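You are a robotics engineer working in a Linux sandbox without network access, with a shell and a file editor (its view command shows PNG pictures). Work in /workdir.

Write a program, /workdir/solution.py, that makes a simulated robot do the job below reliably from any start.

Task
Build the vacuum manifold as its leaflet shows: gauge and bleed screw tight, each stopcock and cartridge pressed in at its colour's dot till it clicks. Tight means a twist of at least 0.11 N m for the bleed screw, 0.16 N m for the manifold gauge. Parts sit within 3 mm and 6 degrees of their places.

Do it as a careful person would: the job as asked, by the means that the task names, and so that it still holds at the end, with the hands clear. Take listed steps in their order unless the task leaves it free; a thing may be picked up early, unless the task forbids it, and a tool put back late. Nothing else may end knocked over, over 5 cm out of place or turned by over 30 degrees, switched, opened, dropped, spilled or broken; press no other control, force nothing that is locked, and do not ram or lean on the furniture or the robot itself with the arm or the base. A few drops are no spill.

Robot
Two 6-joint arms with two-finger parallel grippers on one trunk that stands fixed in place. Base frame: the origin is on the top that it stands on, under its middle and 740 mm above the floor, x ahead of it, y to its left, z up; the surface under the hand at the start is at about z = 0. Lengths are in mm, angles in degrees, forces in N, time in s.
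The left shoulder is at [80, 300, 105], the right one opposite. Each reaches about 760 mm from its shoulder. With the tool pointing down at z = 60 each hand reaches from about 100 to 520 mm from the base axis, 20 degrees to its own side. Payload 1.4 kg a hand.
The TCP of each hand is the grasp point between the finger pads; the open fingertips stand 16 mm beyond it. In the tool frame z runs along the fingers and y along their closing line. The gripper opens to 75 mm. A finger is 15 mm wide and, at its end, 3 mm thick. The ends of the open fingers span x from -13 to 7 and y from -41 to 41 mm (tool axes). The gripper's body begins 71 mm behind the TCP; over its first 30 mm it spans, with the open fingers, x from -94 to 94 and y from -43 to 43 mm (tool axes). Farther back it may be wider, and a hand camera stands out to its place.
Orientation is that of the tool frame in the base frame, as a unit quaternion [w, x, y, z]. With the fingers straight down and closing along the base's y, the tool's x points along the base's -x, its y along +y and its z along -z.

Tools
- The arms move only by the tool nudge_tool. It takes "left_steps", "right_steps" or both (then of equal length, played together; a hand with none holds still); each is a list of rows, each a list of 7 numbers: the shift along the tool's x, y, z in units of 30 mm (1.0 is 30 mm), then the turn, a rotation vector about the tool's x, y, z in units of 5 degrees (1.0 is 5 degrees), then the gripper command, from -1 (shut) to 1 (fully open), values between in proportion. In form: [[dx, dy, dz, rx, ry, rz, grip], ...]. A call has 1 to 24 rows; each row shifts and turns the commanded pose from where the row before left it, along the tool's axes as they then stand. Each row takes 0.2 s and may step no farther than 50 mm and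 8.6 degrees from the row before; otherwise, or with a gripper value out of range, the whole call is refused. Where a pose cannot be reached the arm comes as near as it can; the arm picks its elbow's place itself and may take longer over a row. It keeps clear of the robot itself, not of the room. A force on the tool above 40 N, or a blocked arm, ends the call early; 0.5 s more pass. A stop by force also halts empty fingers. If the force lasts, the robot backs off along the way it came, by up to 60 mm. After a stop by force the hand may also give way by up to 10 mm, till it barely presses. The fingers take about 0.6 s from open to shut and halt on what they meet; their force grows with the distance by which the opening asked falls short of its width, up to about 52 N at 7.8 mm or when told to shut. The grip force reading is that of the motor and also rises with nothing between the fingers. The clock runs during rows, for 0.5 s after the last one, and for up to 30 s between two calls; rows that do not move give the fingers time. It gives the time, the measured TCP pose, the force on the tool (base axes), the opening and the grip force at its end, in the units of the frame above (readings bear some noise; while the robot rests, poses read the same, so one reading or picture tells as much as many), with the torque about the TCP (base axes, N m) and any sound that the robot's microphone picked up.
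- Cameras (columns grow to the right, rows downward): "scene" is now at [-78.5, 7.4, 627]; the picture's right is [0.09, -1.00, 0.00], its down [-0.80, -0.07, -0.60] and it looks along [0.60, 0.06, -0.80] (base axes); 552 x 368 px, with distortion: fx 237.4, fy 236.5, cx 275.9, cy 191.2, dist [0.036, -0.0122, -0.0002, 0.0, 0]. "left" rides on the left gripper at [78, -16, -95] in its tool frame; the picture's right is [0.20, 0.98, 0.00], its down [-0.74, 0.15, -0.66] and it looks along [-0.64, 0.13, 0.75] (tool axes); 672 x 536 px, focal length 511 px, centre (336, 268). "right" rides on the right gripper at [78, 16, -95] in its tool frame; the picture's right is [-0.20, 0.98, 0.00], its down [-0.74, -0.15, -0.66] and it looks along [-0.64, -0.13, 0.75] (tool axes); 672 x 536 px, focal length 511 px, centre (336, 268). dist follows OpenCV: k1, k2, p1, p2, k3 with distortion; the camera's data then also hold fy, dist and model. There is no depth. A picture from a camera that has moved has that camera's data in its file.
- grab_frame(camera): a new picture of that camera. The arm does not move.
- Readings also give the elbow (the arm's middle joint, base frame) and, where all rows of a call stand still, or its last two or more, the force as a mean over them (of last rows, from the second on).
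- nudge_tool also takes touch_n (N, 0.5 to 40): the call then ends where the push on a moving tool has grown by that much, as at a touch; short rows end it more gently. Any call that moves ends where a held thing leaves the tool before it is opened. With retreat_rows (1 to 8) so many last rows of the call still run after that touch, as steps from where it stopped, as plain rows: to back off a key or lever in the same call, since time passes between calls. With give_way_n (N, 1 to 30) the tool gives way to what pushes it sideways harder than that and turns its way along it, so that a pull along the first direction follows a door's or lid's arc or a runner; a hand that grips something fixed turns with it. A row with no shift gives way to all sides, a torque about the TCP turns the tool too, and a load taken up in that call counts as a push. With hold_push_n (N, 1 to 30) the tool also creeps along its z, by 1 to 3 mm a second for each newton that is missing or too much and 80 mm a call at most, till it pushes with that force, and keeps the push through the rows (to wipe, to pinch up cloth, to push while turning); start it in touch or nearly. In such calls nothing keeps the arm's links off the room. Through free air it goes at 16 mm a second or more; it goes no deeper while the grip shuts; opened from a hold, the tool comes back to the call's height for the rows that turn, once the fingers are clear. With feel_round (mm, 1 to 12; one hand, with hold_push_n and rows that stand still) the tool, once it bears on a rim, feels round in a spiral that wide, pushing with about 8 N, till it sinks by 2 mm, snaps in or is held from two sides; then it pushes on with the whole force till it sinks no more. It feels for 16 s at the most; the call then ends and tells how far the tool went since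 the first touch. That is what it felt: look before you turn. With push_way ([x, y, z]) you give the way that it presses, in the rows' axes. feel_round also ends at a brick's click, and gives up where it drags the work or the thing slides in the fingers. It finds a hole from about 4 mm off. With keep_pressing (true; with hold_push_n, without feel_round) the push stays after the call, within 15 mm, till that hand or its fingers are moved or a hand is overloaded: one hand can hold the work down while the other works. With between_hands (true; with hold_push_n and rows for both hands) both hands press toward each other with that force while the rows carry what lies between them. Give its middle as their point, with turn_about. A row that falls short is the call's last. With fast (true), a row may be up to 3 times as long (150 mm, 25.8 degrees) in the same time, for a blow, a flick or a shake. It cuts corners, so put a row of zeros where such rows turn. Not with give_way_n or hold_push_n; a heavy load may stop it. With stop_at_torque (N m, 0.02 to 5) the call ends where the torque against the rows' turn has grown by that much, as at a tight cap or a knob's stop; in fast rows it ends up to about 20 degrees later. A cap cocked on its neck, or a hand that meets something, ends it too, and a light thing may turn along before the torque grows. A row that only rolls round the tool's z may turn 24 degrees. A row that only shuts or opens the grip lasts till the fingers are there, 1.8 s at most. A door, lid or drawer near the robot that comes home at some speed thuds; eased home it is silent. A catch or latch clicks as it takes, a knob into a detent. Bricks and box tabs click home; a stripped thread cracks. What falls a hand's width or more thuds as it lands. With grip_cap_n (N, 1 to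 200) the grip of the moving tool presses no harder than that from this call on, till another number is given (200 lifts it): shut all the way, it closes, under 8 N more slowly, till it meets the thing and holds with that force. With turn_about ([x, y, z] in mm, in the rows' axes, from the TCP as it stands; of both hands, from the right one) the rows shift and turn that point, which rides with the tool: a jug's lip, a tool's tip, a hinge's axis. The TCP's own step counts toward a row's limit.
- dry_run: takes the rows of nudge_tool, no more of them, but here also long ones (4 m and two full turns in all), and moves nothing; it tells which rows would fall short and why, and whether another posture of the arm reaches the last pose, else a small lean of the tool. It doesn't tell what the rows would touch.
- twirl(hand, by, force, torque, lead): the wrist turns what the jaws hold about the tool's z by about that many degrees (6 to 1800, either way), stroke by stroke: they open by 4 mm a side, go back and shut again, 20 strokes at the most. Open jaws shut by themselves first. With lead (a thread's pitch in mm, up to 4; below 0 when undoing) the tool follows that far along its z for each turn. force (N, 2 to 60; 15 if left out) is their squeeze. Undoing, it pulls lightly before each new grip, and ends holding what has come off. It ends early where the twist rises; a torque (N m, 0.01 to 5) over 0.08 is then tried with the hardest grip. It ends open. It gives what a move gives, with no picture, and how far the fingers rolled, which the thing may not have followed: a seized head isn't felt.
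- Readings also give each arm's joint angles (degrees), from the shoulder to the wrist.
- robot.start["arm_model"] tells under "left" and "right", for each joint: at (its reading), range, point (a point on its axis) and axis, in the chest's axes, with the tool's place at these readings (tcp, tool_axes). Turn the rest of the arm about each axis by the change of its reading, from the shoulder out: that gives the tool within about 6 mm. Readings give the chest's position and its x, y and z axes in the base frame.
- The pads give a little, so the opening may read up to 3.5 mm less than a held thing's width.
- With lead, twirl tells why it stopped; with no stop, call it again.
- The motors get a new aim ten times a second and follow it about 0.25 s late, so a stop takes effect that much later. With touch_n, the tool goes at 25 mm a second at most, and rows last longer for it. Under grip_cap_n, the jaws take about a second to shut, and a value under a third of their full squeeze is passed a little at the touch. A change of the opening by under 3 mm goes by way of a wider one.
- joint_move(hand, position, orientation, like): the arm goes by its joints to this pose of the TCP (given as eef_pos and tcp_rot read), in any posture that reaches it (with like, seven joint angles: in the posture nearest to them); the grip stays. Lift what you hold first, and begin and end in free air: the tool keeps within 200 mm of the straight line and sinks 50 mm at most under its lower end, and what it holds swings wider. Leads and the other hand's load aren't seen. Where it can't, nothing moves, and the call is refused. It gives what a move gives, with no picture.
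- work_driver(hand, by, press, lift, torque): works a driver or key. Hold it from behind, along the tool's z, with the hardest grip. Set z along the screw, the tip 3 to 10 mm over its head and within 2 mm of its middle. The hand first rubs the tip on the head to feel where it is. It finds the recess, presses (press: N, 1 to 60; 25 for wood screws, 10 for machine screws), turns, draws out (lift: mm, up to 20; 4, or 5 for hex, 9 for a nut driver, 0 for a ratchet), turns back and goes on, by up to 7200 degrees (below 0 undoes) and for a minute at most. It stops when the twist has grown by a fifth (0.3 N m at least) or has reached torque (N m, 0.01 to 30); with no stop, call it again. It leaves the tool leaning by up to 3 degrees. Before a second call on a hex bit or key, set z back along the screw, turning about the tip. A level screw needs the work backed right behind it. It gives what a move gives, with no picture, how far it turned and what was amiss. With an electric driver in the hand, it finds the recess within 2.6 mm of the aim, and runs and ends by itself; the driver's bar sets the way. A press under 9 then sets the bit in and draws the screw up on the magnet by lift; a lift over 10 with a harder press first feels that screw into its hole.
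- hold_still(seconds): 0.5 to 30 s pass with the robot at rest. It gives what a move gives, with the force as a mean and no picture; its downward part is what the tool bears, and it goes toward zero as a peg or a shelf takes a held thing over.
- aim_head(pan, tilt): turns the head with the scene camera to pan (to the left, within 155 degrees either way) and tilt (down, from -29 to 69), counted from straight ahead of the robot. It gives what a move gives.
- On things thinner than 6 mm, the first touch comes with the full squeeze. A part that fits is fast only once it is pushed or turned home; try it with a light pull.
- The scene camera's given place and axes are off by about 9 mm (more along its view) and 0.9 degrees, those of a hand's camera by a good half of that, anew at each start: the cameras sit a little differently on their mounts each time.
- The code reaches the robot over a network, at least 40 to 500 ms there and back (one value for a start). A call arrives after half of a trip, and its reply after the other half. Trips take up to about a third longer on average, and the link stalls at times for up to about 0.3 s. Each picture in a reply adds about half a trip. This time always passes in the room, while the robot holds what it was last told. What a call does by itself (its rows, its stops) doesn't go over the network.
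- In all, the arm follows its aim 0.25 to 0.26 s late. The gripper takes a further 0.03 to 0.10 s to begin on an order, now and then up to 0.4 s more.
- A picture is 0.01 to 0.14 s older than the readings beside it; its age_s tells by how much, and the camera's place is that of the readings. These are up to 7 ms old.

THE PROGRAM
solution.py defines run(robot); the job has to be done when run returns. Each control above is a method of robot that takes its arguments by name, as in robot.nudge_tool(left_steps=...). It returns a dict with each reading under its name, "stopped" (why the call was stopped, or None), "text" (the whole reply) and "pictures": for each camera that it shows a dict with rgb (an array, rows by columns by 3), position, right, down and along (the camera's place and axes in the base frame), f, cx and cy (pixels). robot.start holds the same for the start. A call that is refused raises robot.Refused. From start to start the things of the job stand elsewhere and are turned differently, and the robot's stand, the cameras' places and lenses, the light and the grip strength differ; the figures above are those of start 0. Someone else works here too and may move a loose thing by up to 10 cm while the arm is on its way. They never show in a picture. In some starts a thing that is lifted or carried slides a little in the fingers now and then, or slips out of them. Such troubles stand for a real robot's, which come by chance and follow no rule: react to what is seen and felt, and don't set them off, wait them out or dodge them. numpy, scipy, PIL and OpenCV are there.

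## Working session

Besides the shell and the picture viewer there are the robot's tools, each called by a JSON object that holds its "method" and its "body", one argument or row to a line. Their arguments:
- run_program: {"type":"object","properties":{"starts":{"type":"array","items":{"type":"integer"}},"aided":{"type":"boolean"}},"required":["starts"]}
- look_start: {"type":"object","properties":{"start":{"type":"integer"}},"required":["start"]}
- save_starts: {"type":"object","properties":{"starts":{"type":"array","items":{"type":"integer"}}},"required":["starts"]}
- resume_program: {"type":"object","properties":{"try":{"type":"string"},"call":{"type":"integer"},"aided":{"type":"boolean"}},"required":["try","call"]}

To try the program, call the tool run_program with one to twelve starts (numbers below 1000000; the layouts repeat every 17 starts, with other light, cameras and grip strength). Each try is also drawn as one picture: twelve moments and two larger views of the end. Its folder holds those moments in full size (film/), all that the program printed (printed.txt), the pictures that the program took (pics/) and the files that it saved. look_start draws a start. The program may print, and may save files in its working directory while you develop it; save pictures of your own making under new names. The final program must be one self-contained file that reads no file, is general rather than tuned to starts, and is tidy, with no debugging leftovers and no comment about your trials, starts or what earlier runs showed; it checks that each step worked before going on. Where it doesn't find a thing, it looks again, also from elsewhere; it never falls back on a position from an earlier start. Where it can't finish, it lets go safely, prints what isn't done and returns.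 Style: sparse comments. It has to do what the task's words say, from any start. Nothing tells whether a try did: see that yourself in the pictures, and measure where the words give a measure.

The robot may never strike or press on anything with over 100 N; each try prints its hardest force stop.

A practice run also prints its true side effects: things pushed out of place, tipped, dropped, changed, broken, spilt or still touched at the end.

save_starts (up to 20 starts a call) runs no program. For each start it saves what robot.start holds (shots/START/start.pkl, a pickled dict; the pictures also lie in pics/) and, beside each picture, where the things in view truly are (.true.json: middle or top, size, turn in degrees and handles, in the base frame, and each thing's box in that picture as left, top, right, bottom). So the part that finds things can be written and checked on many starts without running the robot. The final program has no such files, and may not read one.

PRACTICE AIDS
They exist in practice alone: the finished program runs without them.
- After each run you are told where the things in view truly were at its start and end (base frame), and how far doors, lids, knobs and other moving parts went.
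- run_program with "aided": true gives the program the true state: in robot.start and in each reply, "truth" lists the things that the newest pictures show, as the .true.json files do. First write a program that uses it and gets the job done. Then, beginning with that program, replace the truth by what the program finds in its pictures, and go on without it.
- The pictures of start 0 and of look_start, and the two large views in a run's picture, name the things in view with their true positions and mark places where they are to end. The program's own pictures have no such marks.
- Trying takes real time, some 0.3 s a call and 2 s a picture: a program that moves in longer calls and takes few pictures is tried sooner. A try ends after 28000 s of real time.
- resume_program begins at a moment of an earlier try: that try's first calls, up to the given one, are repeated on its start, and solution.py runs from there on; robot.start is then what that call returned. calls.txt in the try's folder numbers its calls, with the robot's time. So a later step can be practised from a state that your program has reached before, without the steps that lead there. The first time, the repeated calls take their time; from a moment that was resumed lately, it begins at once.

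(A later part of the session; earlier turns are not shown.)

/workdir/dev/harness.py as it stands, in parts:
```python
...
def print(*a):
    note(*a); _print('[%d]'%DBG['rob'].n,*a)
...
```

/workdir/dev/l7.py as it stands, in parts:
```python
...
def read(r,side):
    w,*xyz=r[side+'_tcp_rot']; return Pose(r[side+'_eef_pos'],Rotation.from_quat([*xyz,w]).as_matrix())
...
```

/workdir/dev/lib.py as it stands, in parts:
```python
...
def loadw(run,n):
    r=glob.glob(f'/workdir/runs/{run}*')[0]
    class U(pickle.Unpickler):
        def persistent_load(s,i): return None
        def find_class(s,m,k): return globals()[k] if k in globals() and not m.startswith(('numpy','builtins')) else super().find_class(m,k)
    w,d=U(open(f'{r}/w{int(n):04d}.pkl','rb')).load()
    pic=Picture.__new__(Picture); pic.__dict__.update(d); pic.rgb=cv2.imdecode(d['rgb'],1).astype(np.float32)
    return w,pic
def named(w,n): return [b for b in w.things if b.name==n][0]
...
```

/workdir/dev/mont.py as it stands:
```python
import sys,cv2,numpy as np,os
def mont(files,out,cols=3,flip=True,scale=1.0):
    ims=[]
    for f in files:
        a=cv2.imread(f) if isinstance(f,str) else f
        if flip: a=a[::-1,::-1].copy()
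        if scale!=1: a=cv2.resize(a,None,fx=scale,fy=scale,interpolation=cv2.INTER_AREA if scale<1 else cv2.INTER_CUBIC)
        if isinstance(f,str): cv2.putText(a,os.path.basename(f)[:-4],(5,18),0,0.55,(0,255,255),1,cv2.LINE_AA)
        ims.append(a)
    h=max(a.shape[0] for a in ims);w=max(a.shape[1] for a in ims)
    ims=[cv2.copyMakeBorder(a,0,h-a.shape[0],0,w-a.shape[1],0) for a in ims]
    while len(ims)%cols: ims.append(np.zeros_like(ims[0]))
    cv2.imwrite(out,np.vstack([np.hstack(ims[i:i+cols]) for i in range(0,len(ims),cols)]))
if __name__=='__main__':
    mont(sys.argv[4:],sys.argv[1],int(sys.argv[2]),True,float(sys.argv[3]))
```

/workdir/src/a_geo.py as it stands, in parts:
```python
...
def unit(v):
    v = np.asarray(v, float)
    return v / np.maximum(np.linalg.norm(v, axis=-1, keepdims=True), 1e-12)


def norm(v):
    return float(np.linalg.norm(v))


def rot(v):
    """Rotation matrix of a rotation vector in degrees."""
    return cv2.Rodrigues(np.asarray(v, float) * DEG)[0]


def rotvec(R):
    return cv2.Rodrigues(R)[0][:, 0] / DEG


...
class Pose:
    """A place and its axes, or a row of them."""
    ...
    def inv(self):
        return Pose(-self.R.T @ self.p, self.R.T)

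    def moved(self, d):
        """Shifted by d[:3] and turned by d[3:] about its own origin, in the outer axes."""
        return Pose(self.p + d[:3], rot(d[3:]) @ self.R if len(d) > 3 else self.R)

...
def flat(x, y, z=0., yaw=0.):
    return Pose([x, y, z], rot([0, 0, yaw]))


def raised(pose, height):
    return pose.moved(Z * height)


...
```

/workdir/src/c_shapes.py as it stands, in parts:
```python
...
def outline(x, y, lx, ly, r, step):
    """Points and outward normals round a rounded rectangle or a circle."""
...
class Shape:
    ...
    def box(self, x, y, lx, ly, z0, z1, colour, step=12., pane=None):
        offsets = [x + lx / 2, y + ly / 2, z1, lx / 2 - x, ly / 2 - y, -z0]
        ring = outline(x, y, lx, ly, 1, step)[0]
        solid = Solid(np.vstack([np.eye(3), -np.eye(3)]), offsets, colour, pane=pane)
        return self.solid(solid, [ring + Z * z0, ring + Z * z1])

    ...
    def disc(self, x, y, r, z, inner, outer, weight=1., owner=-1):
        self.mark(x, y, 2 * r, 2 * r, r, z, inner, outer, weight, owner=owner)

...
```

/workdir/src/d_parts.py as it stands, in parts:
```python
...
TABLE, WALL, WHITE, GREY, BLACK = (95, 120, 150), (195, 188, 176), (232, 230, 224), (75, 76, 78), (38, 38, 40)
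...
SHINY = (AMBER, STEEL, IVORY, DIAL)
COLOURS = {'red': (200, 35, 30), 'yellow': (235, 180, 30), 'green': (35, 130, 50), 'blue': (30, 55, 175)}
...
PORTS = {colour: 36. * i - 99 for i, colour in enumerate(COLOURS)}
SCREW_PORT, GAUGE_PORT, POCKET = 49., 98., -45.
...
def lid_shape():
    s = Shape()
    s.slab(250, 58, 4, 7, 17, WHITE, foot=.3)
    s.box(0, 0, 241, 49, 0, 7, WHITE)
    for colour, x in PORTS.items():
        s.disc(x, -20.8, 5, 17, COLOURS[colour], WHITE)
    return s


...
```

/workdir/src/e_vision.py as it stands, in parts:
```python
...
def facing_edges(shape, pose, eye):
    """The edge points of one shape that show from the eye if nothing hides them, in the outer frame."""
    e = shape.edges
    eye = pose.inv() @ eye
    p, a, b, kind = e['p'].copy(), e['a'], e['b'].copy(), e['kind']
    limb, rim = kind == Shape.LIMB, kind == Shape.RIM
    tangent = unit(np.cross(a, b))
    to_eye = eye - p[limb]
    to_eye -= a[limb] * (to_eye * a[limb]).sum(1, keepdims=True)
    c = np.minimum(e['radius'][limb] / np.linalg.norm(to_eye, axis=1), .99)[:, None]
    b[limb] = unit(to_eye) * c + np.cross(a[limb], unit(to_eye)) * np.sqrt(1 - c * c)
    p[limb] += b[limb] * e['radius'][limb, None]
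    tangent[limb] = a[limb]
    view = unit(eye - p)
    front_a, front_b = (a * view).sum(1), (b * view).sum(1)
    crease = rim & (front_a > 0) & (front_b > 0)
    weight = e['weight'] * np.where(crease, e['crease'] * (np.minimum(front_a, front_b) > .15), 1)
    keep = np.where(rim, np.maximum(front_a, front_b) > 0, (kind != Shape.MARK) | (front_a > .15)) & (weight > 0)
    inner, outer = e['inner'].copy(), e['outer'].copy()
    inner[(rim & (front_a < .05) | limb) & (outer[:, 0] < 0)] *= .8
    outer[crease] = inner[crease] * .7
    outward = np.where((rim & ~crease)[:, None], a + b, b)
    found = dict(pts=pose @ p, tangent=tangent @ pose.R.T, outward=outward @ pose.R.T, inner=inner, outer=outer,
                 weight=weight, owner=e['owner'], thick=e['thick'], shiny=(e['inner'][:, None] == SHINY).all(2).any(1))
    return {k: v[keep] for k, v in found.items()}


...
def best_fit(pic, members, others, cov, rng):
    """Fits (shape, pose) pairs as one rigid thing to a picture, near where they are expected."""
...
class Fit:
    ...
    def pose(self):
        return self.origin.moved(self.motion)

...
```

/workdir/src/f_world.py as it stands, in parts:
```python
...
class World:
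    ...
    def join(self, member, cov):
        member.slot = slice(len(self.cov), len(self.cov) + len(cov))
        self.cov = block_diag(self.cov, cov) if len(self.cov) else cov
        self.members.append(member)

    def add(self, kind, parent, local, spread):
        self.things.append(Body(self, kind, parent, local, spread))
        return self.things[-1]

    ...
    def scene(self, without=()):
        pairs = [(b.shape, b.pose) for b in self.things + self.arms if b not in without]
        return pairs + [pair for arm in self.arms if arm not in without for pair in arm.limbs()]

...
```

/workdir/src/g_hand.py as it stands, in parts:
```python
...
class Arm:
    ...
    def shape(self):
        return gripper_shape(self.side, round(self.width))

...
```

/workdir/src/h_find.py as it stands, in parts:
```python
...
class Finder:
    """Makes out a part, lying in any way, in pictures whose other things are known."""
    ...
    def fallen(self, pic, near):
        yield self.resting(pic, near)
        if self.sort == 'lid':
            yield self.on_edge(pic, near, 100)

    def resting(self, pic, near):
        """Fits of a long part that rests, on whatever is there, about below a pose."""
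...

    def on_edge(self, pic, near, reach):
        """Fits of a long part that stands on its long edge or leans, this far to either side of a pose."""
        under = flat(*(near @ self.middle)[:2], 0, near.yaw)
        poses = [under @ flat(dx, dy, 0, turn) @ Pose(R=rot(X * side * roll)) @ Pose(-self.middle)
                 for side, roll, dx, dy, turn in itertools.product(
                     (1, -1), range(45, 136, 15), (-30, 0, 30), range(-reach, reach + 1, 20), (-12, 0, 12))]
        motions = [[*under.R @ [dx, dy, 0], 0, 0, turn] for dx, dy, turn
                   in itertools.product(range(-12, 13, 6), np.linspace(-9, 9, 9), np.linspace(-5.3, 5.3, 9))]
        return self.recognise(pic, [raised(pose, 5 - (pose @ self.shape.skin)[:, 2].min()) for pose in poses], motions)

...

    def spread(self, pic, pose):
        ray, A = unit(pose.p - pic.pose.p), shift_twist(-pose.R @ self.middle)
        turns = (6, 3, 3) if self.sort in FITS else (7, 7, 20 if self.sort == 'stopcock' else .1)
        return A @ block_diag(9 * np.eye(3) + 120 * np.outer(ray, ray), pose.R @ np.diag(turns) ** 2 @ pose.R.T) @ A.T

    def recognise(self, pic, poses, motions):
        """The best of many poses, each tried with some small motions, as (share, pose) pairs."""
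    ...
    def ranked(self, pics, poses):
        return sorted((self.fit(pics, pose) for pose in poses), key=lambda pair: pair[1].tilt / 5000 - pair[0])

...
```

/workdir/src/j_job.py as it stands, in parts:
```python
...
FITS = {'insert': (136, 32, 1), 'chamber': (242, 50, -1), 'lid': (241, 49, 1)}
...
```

View /workdir/v/a.png

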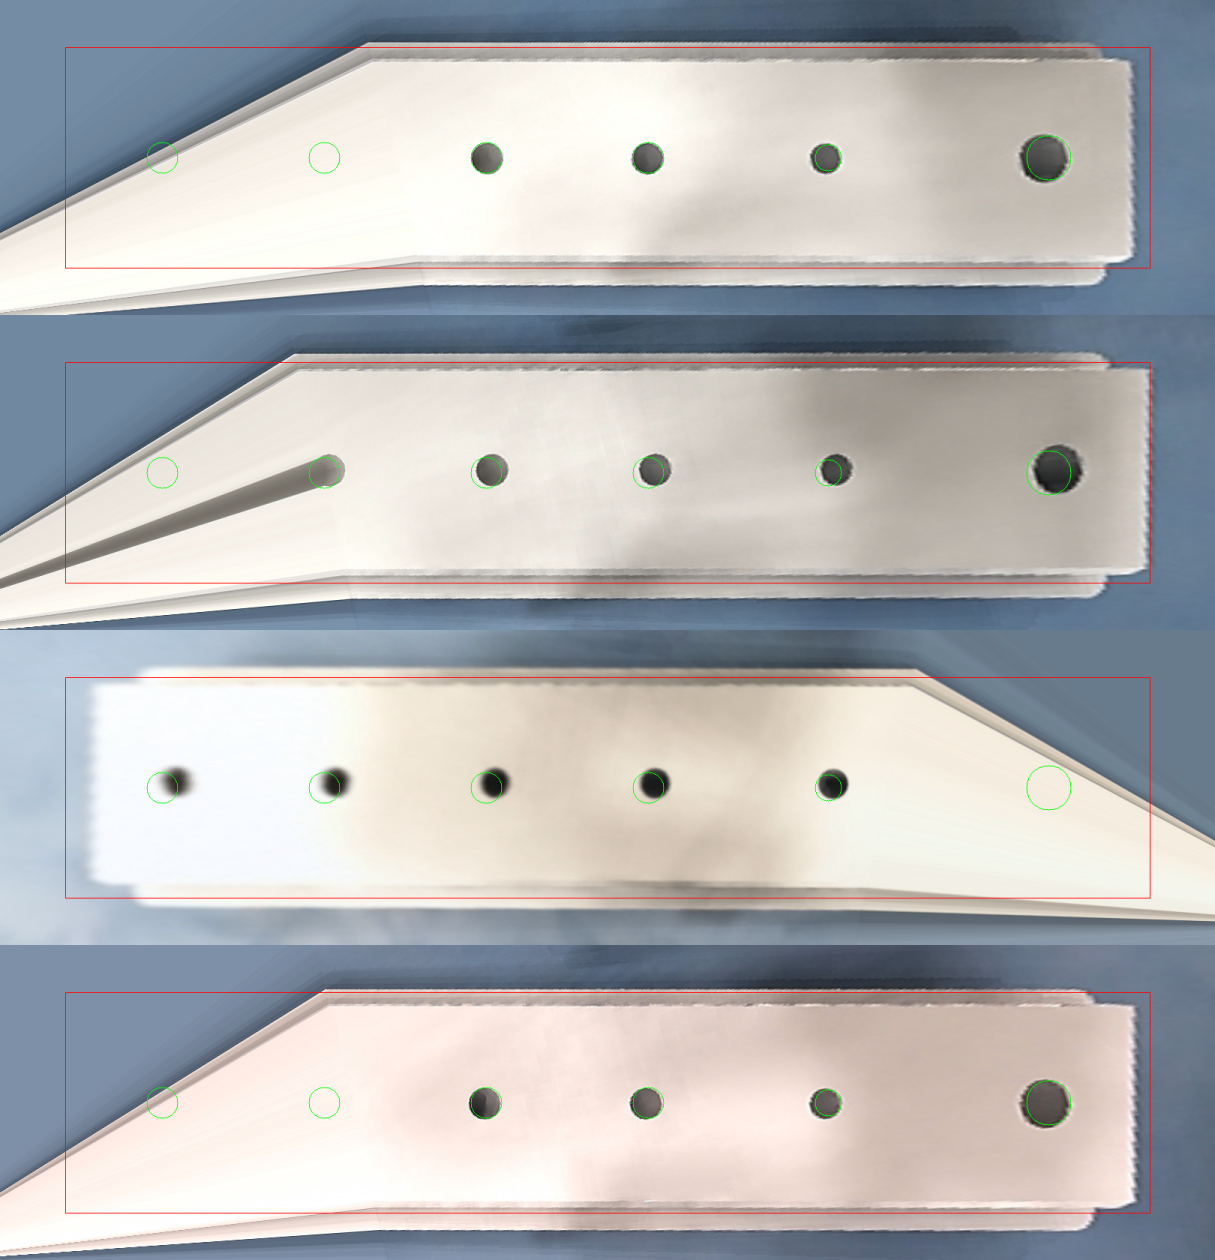

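```bash
cd /workdir && cp -r src old/src_11 && cat dev/ed.py && python - <<'E'
import sys; sys.path.insert(0,'dev')
def sub(f,a,b):
    s=open(f).read(); assert s.count(a)==1,(f,a,s.count(a)); open(f,'w').write(s.replace(a,b))
sub('src/d_parts.py','''    s.box(0, 0, 241, 49, 0, 7, WHITE)
    for colour, x in PORTS.items():
        s.disc(x, -20.8, 5, 17, COLOURS[colour], WHITE)
''','''    pts, out = outline(0, 0, 237, 45, 0, 4)
    s.add(s.MARK, pts, -Z, out, WHITE, owner=s.box(0, 0, 241, 49, 0, 7, WHITE))
    for x, r in (*((x, 3.5) for x in (*PORTS.values(), SCREW_PORT)), (GAUGE_PORT, 5.4)):
        pts, out = outline(x, 0, 2 * r, 2 * r, r, 1.2)
        s.add(s.MARK, pts, -Z, out, GREY, WHITE, thick=2 * r)
    for colour, x in PORTS.items():
        s.disc(x, -20.8, 5, 17, COLOURS[colour], WHITE)
''')
sub('src/e_vision.py','''    found = dict(pts=pose @ p, tangent=tangent @ pose.R.T, outward=outward @ pose.R.T, inner=inner, outer=outer,
                 weight=weight, owner=e['owner'], thick=e['thick'], shiny=(e['inner'][:, None] == SHINY).all(2).any(1))
''','''    # Shiny things, and those held up against the room, may be lighter or darker than what is behind them.
    shiny = (e['inner'][:, None] == SHINY).all(2).any(1) | (pose.p[2] > 220) & (e['outer'][:, 0] < 0)
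    found = dict(pts=pose @ p, tangent=tangent @ pose.R.T, outward=outward @ pose.R.T, inner=inner, outer=outer,
                 weight=weight, owner=e['owner'], thick=e['thick'], shiny=shiny)
''')
s=open('src/h_find.py').read()
a=s.index('    def on_edge'); b=s.index('    def spread')
s=s[:a]+'''    def rolled(self, pic, near, reach, roll):
        """Fits of a long part that is rolled onto its edge or back, this far to either side of a pose."""
        under = flat(*(near @ self.middle)[:2], 0, near.yaw)
        poses = [under @ flat(dx, dy, 0, turn) @ Pose(R=rot(X * roll)) @ Pose(-self.middle) for dx, dy, turn
                 in itertools.product(range(-48, 49, 24), range(-reach, reach + 1, 20), range(-24, 25, 12))]
        motions = [[*under.R @ [dx, dy, 0], 0, 0, turn] for dx, dy, turn
                   in itertools.product(range(-10, 11, 4), np.linspace(-9, 9, 9), np.linspace(-5.3, 5.3, 9))]
        return self.recognise(pic, [raised(pose, 2 - (pose @ self.shape.skin)[:, 2].min()) for pose in poses], motions)

    def any_side(self, pics, near):
        """The best fit of a lid that may also lie on its back or stand on its edge, about where the poses have it."""
        poses = near + [pose for pic in pics for roll in range(0, 360, 90) for _, pose in self.rolled(pic, near[0], 40, roll)[:3]]
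        for _ in range(2):
            fits = self.ranked(pics, poses)
            poses = [self.grounded(pics[0], pose) for _, pose in fits[:6]]
        return fits[0][0], poses[0]

    def grounded(self, pic, pose):
        """The pose moved along the line of sight till the part is on the table, unless it is well above it."""
        low, ray = (pose @ self.shape.skin)[:, 2].min(), unit(pose.p - pic.pose.p)
        return pose.moved(-ray * low / ray[2]) if low < 6 else pose

'''+s[b:]
open('src/h_find.py','w').write(s)
sub('src/h_find.py','''        yield self.resting(pic, near)
        if self.sort == 'lid':
            yield self.on_edge(pic, near, 100)
''','''        """Fits of a long part, one list for each side that it may lie on."""
        sides = [self.rolled(pic, near, 140, roll) for roll in (180, 90, -90) if self.sort == 'lid']
        return sorted(filter(None, [self.resting(pic, near), *sides]), key=lambda fits: -fits[0][0])
''')
E
cat > dev/v4.py <<'E'
from lib import *
import re,os
from multiprocessing import Pool
def note(*a): pass
def job(a):
    run,tn,true,tilt,ns=a; out=[]
    fs=[int(f[-8:-4]) for f in sorted(glob.glob(f'/workdir/runs/{run}/w*.pkl'))]
    def P(n):
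        w,p=loadw(run,n); p.pose=p.camera.pose; p.others=w.scene([b for b in w.things if b.name=='lid']); return w,p
    w,h=P(max(n for n in fs if n<=tn)); lid=[m for m in w.members if getattr(m,'name','')=='lid'][0]
    f=Finder(w,lid); B=named(w,'base').pose
    def show(t,s,p):
        l=B.inv()@p; c=l@(Z*8.5); out.append('   %-10s %.2f %s tilt %.0f  %s'%(t,s,c.round(),p.tilt,'OK' if norm(c-true)<7 and abs(p.tilt-tilt)<6 else 'xx %.0f'%norm(c-true)))
    out.append(f'{run} {tn} TRUE {true} {tilt}'); t=time.time()
    L=f.fallen(h,lid.pose)
    for l in L: show('head',*l[0])
    for n in ns:
        pair=[k for k in fs if k<=n][-2:]; pics=[P(k)[1] for k in pair]; g=L[0][0][1]
        s,p=f.ranked(pics,[p for _,p in L[0][:6]])[0]; show('first',s,p); show(str(pair),*f.any_side(pics,[g,p]))
    out.append('   %.0fs'%(time.time()-t)); return '\n'.join(out)
J=[]
for s in range(17,27):
    run=f'026_start{s}'; T=re.findall(r'\[(\d+)\] TRUE \[(.*?)\] tilt (\d+)',open(f'/workdir/runs/{run}/printed.txt').read())
    E=[int(n) for n in re.findall(r'\[(\d+)\] examined',open(f'/workdir/runs/{run}/notes.txt').read())]
    for i,(n,c,t) in enumerate(T[:2]):
        if s==19 and i==0: continue
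        end=int(T[i+1][0]) if i+1<len(T) else 9999
        J.append((run,int(n),np.array(c.split(),float),int(t),[e for e in E if int(n)<e<end][:1]))
J.append(('024_start106',225,np.array([0,53,29.]),90,[234,428]))
print('\n'.join(Pool(os.cpu_count()).map(job,J,1)))
E
nproc; time OMP_NUM_THREADS=1 python dev/v4.py
```

```text
def sub(f,a,b,n=1):
    p='/workdir/src/'+f if '/' not in f else '/workdir/'+f
    s=open(p).read(); assert s.count(a)>=1,(f,a[:60]); assert n!=1 or s.count(a)==1,('many',f,a[:60]); open(p,'w').write(s.replace(a,b))
def cut(f,a,b,new):
    p='/workdir/src/'+f if '/' not in f else '/workdir/'+f
    s=open(p).read(); i=s.index(a); j=s.index(b,i+1) if b else len(s); open(p,'w').write(s[:i]+new+s[j:])
2
026_start17 92 TRUE [-16.  88.  10.] 5
   head       0.79 [  1. -17.  22.] tilt 63  xx 107
   head       0.78 [-17.  83.  22.] tilt 170  xx 13
   head       0.60 [-15.  77.  32.] tilt 87  xx 25
   head       0.57 [-14.  94.   7.] tilt 4  xx 7
   first      0.65 [  2. -20.  33.] tilt 67  xx 112
   [98, 103]  0.67 [ -8. -16.  27.] tilt 67  xx 106
   31s
026_start17 153 TRUE [-18. 156.   9.] 180
   head       0.93 [-16. 165.   2.] tilt 174  xx 11
   head       0.64 [-19. 160.   3.] tilt 10  xx 7
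   head       0.61 [-6. 98. 77.] tilt 82  xx 91
   head       0.40 [-13. 152.  22.] tilt 79  xx 15
   first      0.95 [-17. 159.   9.] tilt 180  OK
   [152, 162] 0.94 [-17. 159.   9.] tilt 180  OK
   39s
026_start18 91 TRUE [23. 99.  9.] 180
   head       0.89 [18. 96. 16.] tilt 174  xx 9
   head       0.67 [ 20. 105.   0.] tilt 12  xx 11
   head       0.61 [23. 67. 45.] tilt 90  xx 48
   head       0.57 [ 18. 112.   9.] tilt 89  xx 14
   first      0.84 [ 19. 100.   8.] tilt 179  OK
   [97, 100]  0.83 [19. 99.  9.] tilt 179  OK
   43s
026_start18 116 TRUE [21. 98.  9.] 180
   head       0.90 [16. 96. 14.] tilt 173  xx 7
   head       0.65 [ 17. 104.   1.] tilt 13  xx 11
   head       0.64 [21. 65. 47.] tilt 90  xx 51
   head       0.59 [ 16. 113.   8.] tilt 90  xx 15
   first      0.86 [18. 99.  8.] tilt 180  OK
   [122, 125] 0.86 [18. 98.  9.] tilt 180  OK
   42s
026_start19 127 TRUE [ 11. 109.   9.] 180
   head       0.92 [ 15. 106.   9.] tilt 175  OK
   head       0.64 [ 15. 115.  -8.] tilt 12  xx 18
   head       0.57 [ 17. 113.   8.] tilt 82  xx 8
   head       0.51 [13. 92. 28.] tilt 88  xx 25
   first      0.95 [ 15. 106.   8.] tilt 180  OK
   [133, 136] 0.95 [ 15. 105.   9.] tilt 180  OK
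   38s
026_start20 110 TRUE [12. 60. 15.] 17
   head       0.98 [10. 58. 12.] tilt 53  xx 4
   head       0.69 [13. 53. 37.] tilt 148  xx 23
   head       0.63 [12. 43. 39.] tilt 79  xx 29
   head       0.62 [11. 62. 12.] tilt 16  OK
   first      0.22 [11. 74. -9.] tilt 50  xx 28
   [116, 120] 0.93 [11. 59. 15.] tilt 17  OK
   40s
026_start21 93 TRUE [-8. 98.  9.] 180
   head       0.89 [-10.  97.  14.] tilt 173  xx 5
   head       0.80 [ -0. -17.  23.] tilt 63  xx 116
   head       0.62 [-10. 104.  -4.] tilt 1  xx 14
   head       0.59 [-2. 65. 48.] tilt 82  xx 52
   first      0.88 [-10. 100.   8.] tilt 180  OK
   [99, 102]  0.88 [-9. 99.  9.] tilt 180  OK
   40s
026_start21 117 TRUE [ -8. 100.   9.] 180
   head       0.90 [-10.  96.  14.] tilt 172  xx 7
   head       0.77 [ 58. 266.  48.] tilt 108  xx 182
   head       0.63 [-10. 106.  -2.] tilt 10  xx 13
   head       0.57 [ -9. 108.   4.] tilt 79  xx 10
   first      0.83 [-10.  99.   8.] tilt 179  OK
   [123, 127] 0.83 [-10.  97.   9.] tilt 179  OK
   42s
026_start22 96 TRUE [ 5. 78. 15.] 171
   head       0.82 [-2. 86. 18.] tilt 47  xx 11
   head       0.71 [ 3. 71. 20.] tilt 176  xx 8
   head       0.66 [ -2. -22.  30.] tilt 58  xx 101
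   head       0.62 [ 5. 80.  5.] tilt 17  xx 10
   first      0.29 [-6. 79. 26.] tilt 37  xx 16
   [102, 105] 0.90 [ 5. 78. 14.] tilt 171  OK
   42s
026_start22 115 TRUE [ 20. 114.  14.] 169
   head       0.63 [16. 94. 31.] tilt 91  xx 27
   head       0.61 [ 18. 116.  10.] tilt 169  OK
   head       0.54 [ 34. 251.  35.] tilt 115  xx 140
   head       0.52 [ 10. 125.  -7.] tilt 4  xx 26
   first      0.12 [15. 92. 35.] tilt 85  xx 31
   [121, 124] 0.96 [ 19. 115.  14.] tilt 168  OK
   47s
026_start23 95 TRUE [-11. 100.   9.] 180
   head       0.87 [-11. 102.  10.] tilt 172  xx 3
   head       0.75 [  0. -20.  27.] tilt 61  xx 122
   head       0.62 [-14. 112.  -6.] tilt 11  xx 19
   head       0.55 [-10. 104.  22.] tilt 59  xx 13
   first      0.82 [ -9. 103.   9.] tilt 179  OK
   [101, 106] 0.82 [ -9. 103.   9.] tilt 179  OK
   54s
026_start23 116 TRUE [-12. 103.   9.] 180
   head       0.87 [-11. 103.  10.] tilt 171  xx 1
   head       0.64 [-13. 109.  -2.] tilt 11  xx 13
   head       0.55 [ -4. 243.  44.] tilt 101  xx 144
   head       0.50 [-43. 236.  55.] tilt 83  xx 144
   first      0.81 [-10. 103.   8.] tilt 179  OK
   [122, 127] 0.81 [-10. 102.   9.] tilt 179  OK
   50s
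026_start24 95 TRUE [18. 70. 15.] 170
   head       0.84 [18. 67. 18.] tilt 169  OK
   head       0.76 [20. 71.  3.] tilt 54  xx 12
   head       0.71 [-19.  49.  43.] tilt 76  xx 51
   head       0.49 [16. 67.  6.] tilt 4  xx 10
   first      0.93 [19. 70. 15.] tilt 169  OK
   [101, 104] 0.93 [19. 68. 16.] tilt 169  OK
   44s
026_start25 98 TRUE [-7. 97.  9.] 180
   head       0.93 [ -6. 100.  10.] tilt 172  xx 4
   head       0.73 [-6. 80. 28.] tilt 89  xx 25
   head       0.60 [ -6. 109.  -9.] tilt 1  xx 22
   head       0.58 [ -4. 118.   7.] tilt 97  xx 21
   first      0.86 [-4. 99.  8.] tilt 180  OK
   [104, 107] 0.86 [-4. 98.  9.] tilt 180  OK
   46s
026_start25 124 TRUE [-7. 97.  9.] 180
   head       1.00 [ 16. 280.   7.] tilt 142  xx 185
   head       0.77 [ 62. 254.  57.] tilt 108  xx 178
   head       0.62 [ -6. 109.  -9.] tilt 1  xx 22
   head       0.59 [ -5. 118.   7.] tilt 97  xx 22
   first      0.86 [-5. 99.  8.] tilt 179  OK
   [130, 133] 0.85 [-5. 97. 10.] tilt 179  OK
   40s
026_start26 125 TRUE [-15. 161.   9.] 180
   head       0.96 [-16. 160.  12.] tilt 173  xx 3
   head       0.65 [-17. 132.  35.] tilt 83  xx 39
   head       0.58 [  1. -19.  24.] tilt 62  xx 181
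   head       0.34 [-26. 114.  58.] tilt 20  xx 68
   first      0.95 [-14. 162.   8.] tilt 180  OK
   [124, 134] 0.95 [-14. 161.   9.] tilt 180  OK
   49s
026_start26 230 TRUE [-37. 141.   9.] 180
   head       0.97 [-38. 144.   8.] tilt 172  xx 3
   head       0.76 [ -0. -15.  21.] tilt 64  xx 161
   head       0.68 [-39. 151.  -4.] tilt 10  xx 17
   head       0.63 [-19.  77.  82.] tilt 78  xx 99
   first      0.92 [-38. 141.   9.] tilt 179  OK
   [229, 239] 0.92 [-38. 140.  10.] tilt 179  OK
   45s
024_start106 225 TRUE [ 0. 53. 29.] 90
   head       0.89 [-29.  46.  29.] tilt 85  xx 30
   head       0.79 [ -0. -21.  29.] tilt 64  xx 74
   head       0.64 [-3. 77.  1.] tilt 157  xx 37
   head       0.59 [-23.  44.  35.] tilt 17  xx 25
   first      0.45 [  5. -33.  46.] tilt 101  xx 88
   [231, 234] 0.49 [-21.  52.  30.] tilt 88  xx 21
   first      0.38 [-20.  57.  28.] tilt 71  xx 21
   [425, 428] 0.40 [-23.  53.  30.] tilt 92  xx 23
   72s
real	7m7.456s
user	13m13.699s
sys	0m3.175s
```

```bash
cd /workdir && cat > dev/v5.py <<'E'
from lib import *
def P(n):
    w,p=loadw('024_start106',n); p.pose=p.camera.pose; p.others=w.scene(); return w,p
w,h=P(225); lid=[m for m in w.members if getattr(m,'name','')=='lid'][0]
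f=Finder(w,lid); B=named(w,'base').pose; ims=[]
for pair in ((231,234),(425,428)):
    pics=[P(n)[1] for n in pair]
    r=f.ranked(pics,[B@flat(-22,53,29,t)@Pose(R=rot(X*roll))@Pose(-Z*8.5) for roll in (90,-90) for t in (0,2,-2)])
    for s,p in r: l=B.inv()@p; print('%.2f'%s,l@(Z*8.5),rotvec(l.R))
    for pic in pics:
        fit=best_fit(pic,[(lid.shape,r[0][1])],pic.others,np.eye(6)*.3,w.rng); print(fit.share,fit.count,fit.edges.n)
        a=pic.rgb.astype(np.uint8)[:,:,::-1].copy()
        for uv,ok in zip(fit.edges.uv,fit.seen): cv2.circle(a,tuple(uv.round().astype(int)),1,(0,255,0) if ok else (0,0,255),-1)
        ims.append(a)
mont(ims,'/workdir/v/a.png',2,False,.9)
E
OMP_NUM_THREADS=1 python dev/v5.py
```

```text
0.58 [-20.15  63.5   17.58] [-74.77  -1.96  -4.4 ]
0.49 [-21.67  56.18  24.33] [87.74  0.43 -0.47]
0.49 [-21.67  56.17  24.33] [87.78  0.43 -0.48]
0.49 [-21.68  56.15  24.36] [87.8   0.45 -0.5 ]
0.32 [-22.02  54.31  32.47] [-70.44   0.87  -0.03]
0.31 [-22.24  55.    31.7 ] [-71.3    0.64  -0.36]
0.21629419451266135 71 250
0.9892086330935252 55 57
0.48 [-21.79  55.03  30.8 ] [90.62 -0.68  0.2 ]
0.39 [-21.69  54.05  29.1 ] [91.57 -0.28 -0.88]
0.37 [-21.65  53.91  28.61] [92.23 -0.57 -0.63]
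0.24 [-12.32  62.07  20.66] [-75.97  -0.07  -5.11]
0.24 [-12.25  62.05  20.75] [-75.83  -0.07  -5.09]
0.23 [-11.77  62.75  19.57] [-76.86  -0.06  -5.46]
0.37587006960556857 53 144
0.5694249649368863 74 131
```

View /workdir/v/a.png

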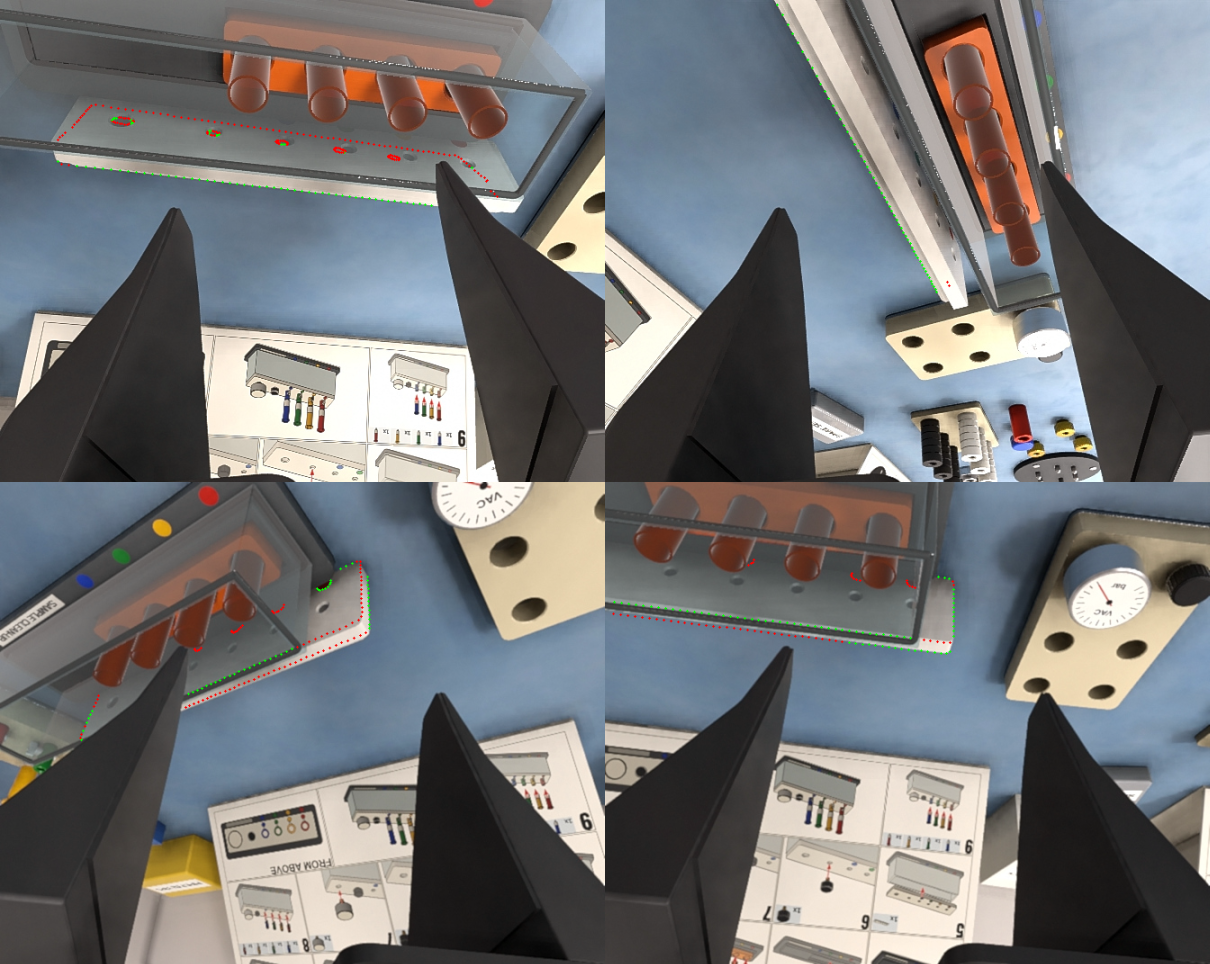

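```bash
cd /workdir && sed -i 's/B@flat(-22,53,29,t)/B@flat(x,53,29,t)/; s/for roll in (90,-90) for t in (0,2,-2)/for roll in (-90,) for t in (0,) for x in (-28,-32,-36,-40)/' dev/v5.py && OMP_NUM_THREADS=1 python dev/v5.py
```

```text
0.54 [-30.31  62.58  18.2 ] [-76.38  -0.4   -1.99]
0.46 [-28.9   57.35  19.06] [-86.22   1.07   0.56]
0.31 [-22.27  54.99  31.71] [-71.29   0.65  -0.35]
0.13 [-44.83  60.16  13.07] [-92.19   0.29  -8.15]
0.13857207979617342 73 271
0.9363957597173146 53 58
0.27 [-9.66 73.67  7.91] [-80.     0.17  -3.03]
0.27 [-9.4  74.21  7.19] [-80.4    0.21  -2.82]
0.24 [-8.49 75.88  5.21] [-81.1    0.35  -1.9 ]
0.23 [-9.85 64.51 17.22] [-78.16  -0.01  -6.07]
0.3459119496855346 77 224
0.2342743435502347 70 191
```

View /workdir/v/a.png

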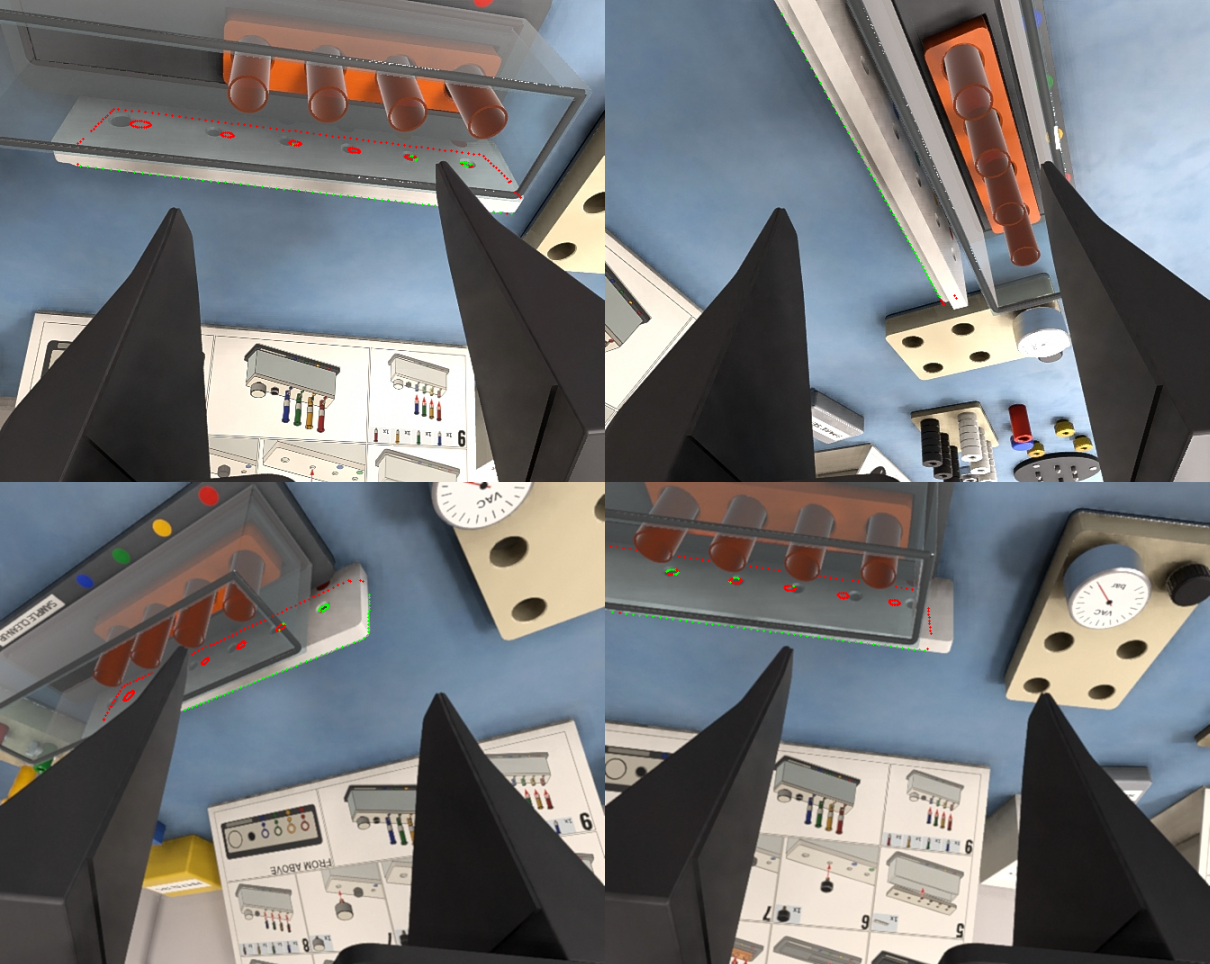

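```bash
cd /workdir && python - <<'E'
import sys; sys.path.insert(0,'dev')
from ed import *
sub('h_find.py','''        turns = (6, 3, 3) if self.sort in FITS else (7, 7, 20 if self.sort == 'stopcock' else .1)
        return A @ block_diag(9 * np.eye(3) + 120 * np.outer(ray, ray), pose.R @ np.diag(turns) ** 2 @ pose.R.T) @ A.T
''','''        shifts = 9 * np.eye(3) + 120 * np.outer(ray, ray)
        turns = (6, 3, 3) if self.sort in FITS else (7, 7, 20 if self.sort == 'stopcock' else .1)
        if self.sort in FITS and abs(pose.tilt - 90) < 30:  # it stands on its edge only on something flat
            shifts, turns = np.diag([16, 16, 1]), (1, 3, .5)
        return A @ block_diag(shifts, pose.R @ np.diag(turns) ** 2 @ pose.R.T) @ A.T
''')
sub('d_parts.py',"s.add(s.MARK, pts, -Z, out, GREY, WHITE, thick=2 * r)","s.add(s.MARK, pts, -Z, out, (135, 135, 135), WHITE, thick=2 * r)")
sub('h_find.py',"raised(pose, 2 - (pose","raised(pose, -(pose")
E
sed -i 's/for x in (-28,-32,-36,-40)/for x in (-16,-22,-28,-34)/' dev/v5.py;  OMP_NUM_THREADS=1 python dev/v5.py
```

```text
0.31 [-20.74  47.47  29.47] [-89.47   0.78  -0.07]
0.26 [-19.07  51.45  24.26] [-94.66   0.61  -0.48]
0.25 [-21.14  47.29  29.44] [-89.83   0.68  -0.17]
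0.15 [-21.74  49.74  27.52] [-90.66   1.26  -3.23]
0.22536025790548617 65 209
0.45292620865139954 37 80
0.32 [-21.6   50.47  26.66] [-87.75   0.55   1.72]
0.31 [-21.74  51.5   25.69] [-87.56   0.59   2.4 ]
0.31 [-21.77  51.39  25.84] [-87.47   0.59   2.37]
0.31 [-21.6   50.52  26.61] [-87.75   0.55   1.73]
0.3340336810561215 61 168
0.3018898470596133 79 133
```

View /workdir/v/a.png

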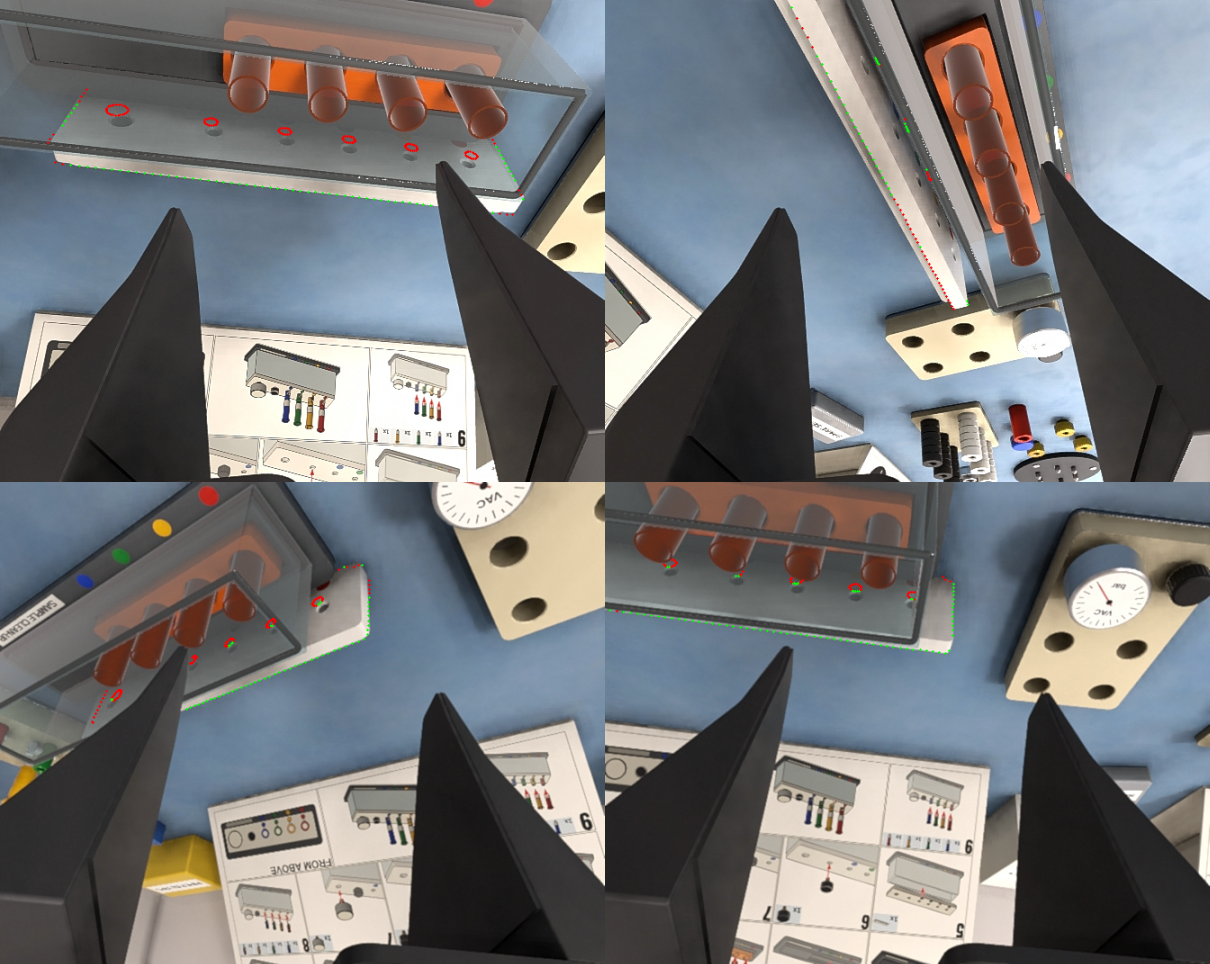

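```bash
cd /workdir && sed -i 's/for roll in (-90,)/for roll in (90,)/' dev/v5.py;  OMP_NUM_THREADS=1 python dev/v5.py
```

```text
0.32 [-20.94  56.    25.19] [90.74  0.35 -0.05]
0.19 [-21.52  52.96  29.65] [93.23  3.07  0.36]
0.18 [-12.95  45.75  32.43] [89.82  0.44  0.55]
0.16 [-21.28  53.53  29.85] [93.97  3.11  0.41]
0.6573426573426573 75 139
0.3544165757906216 57 156
0.44 [-21.73  54.27  29.38] [90.46 -0.31 -0.7 ]
0.43 [-21.74  54.27  29.38] [90.46 -0.32 -0.7 ]
0.43 [-21.73  54.25  29.4 ] [90.46 -0.31 -0.7 ]
0.39 [-21.66  53.81  28.94] [91.75 -0.46 -0.84]
0.3964646464646466 52 137
0.5960170697012802 76 130
```

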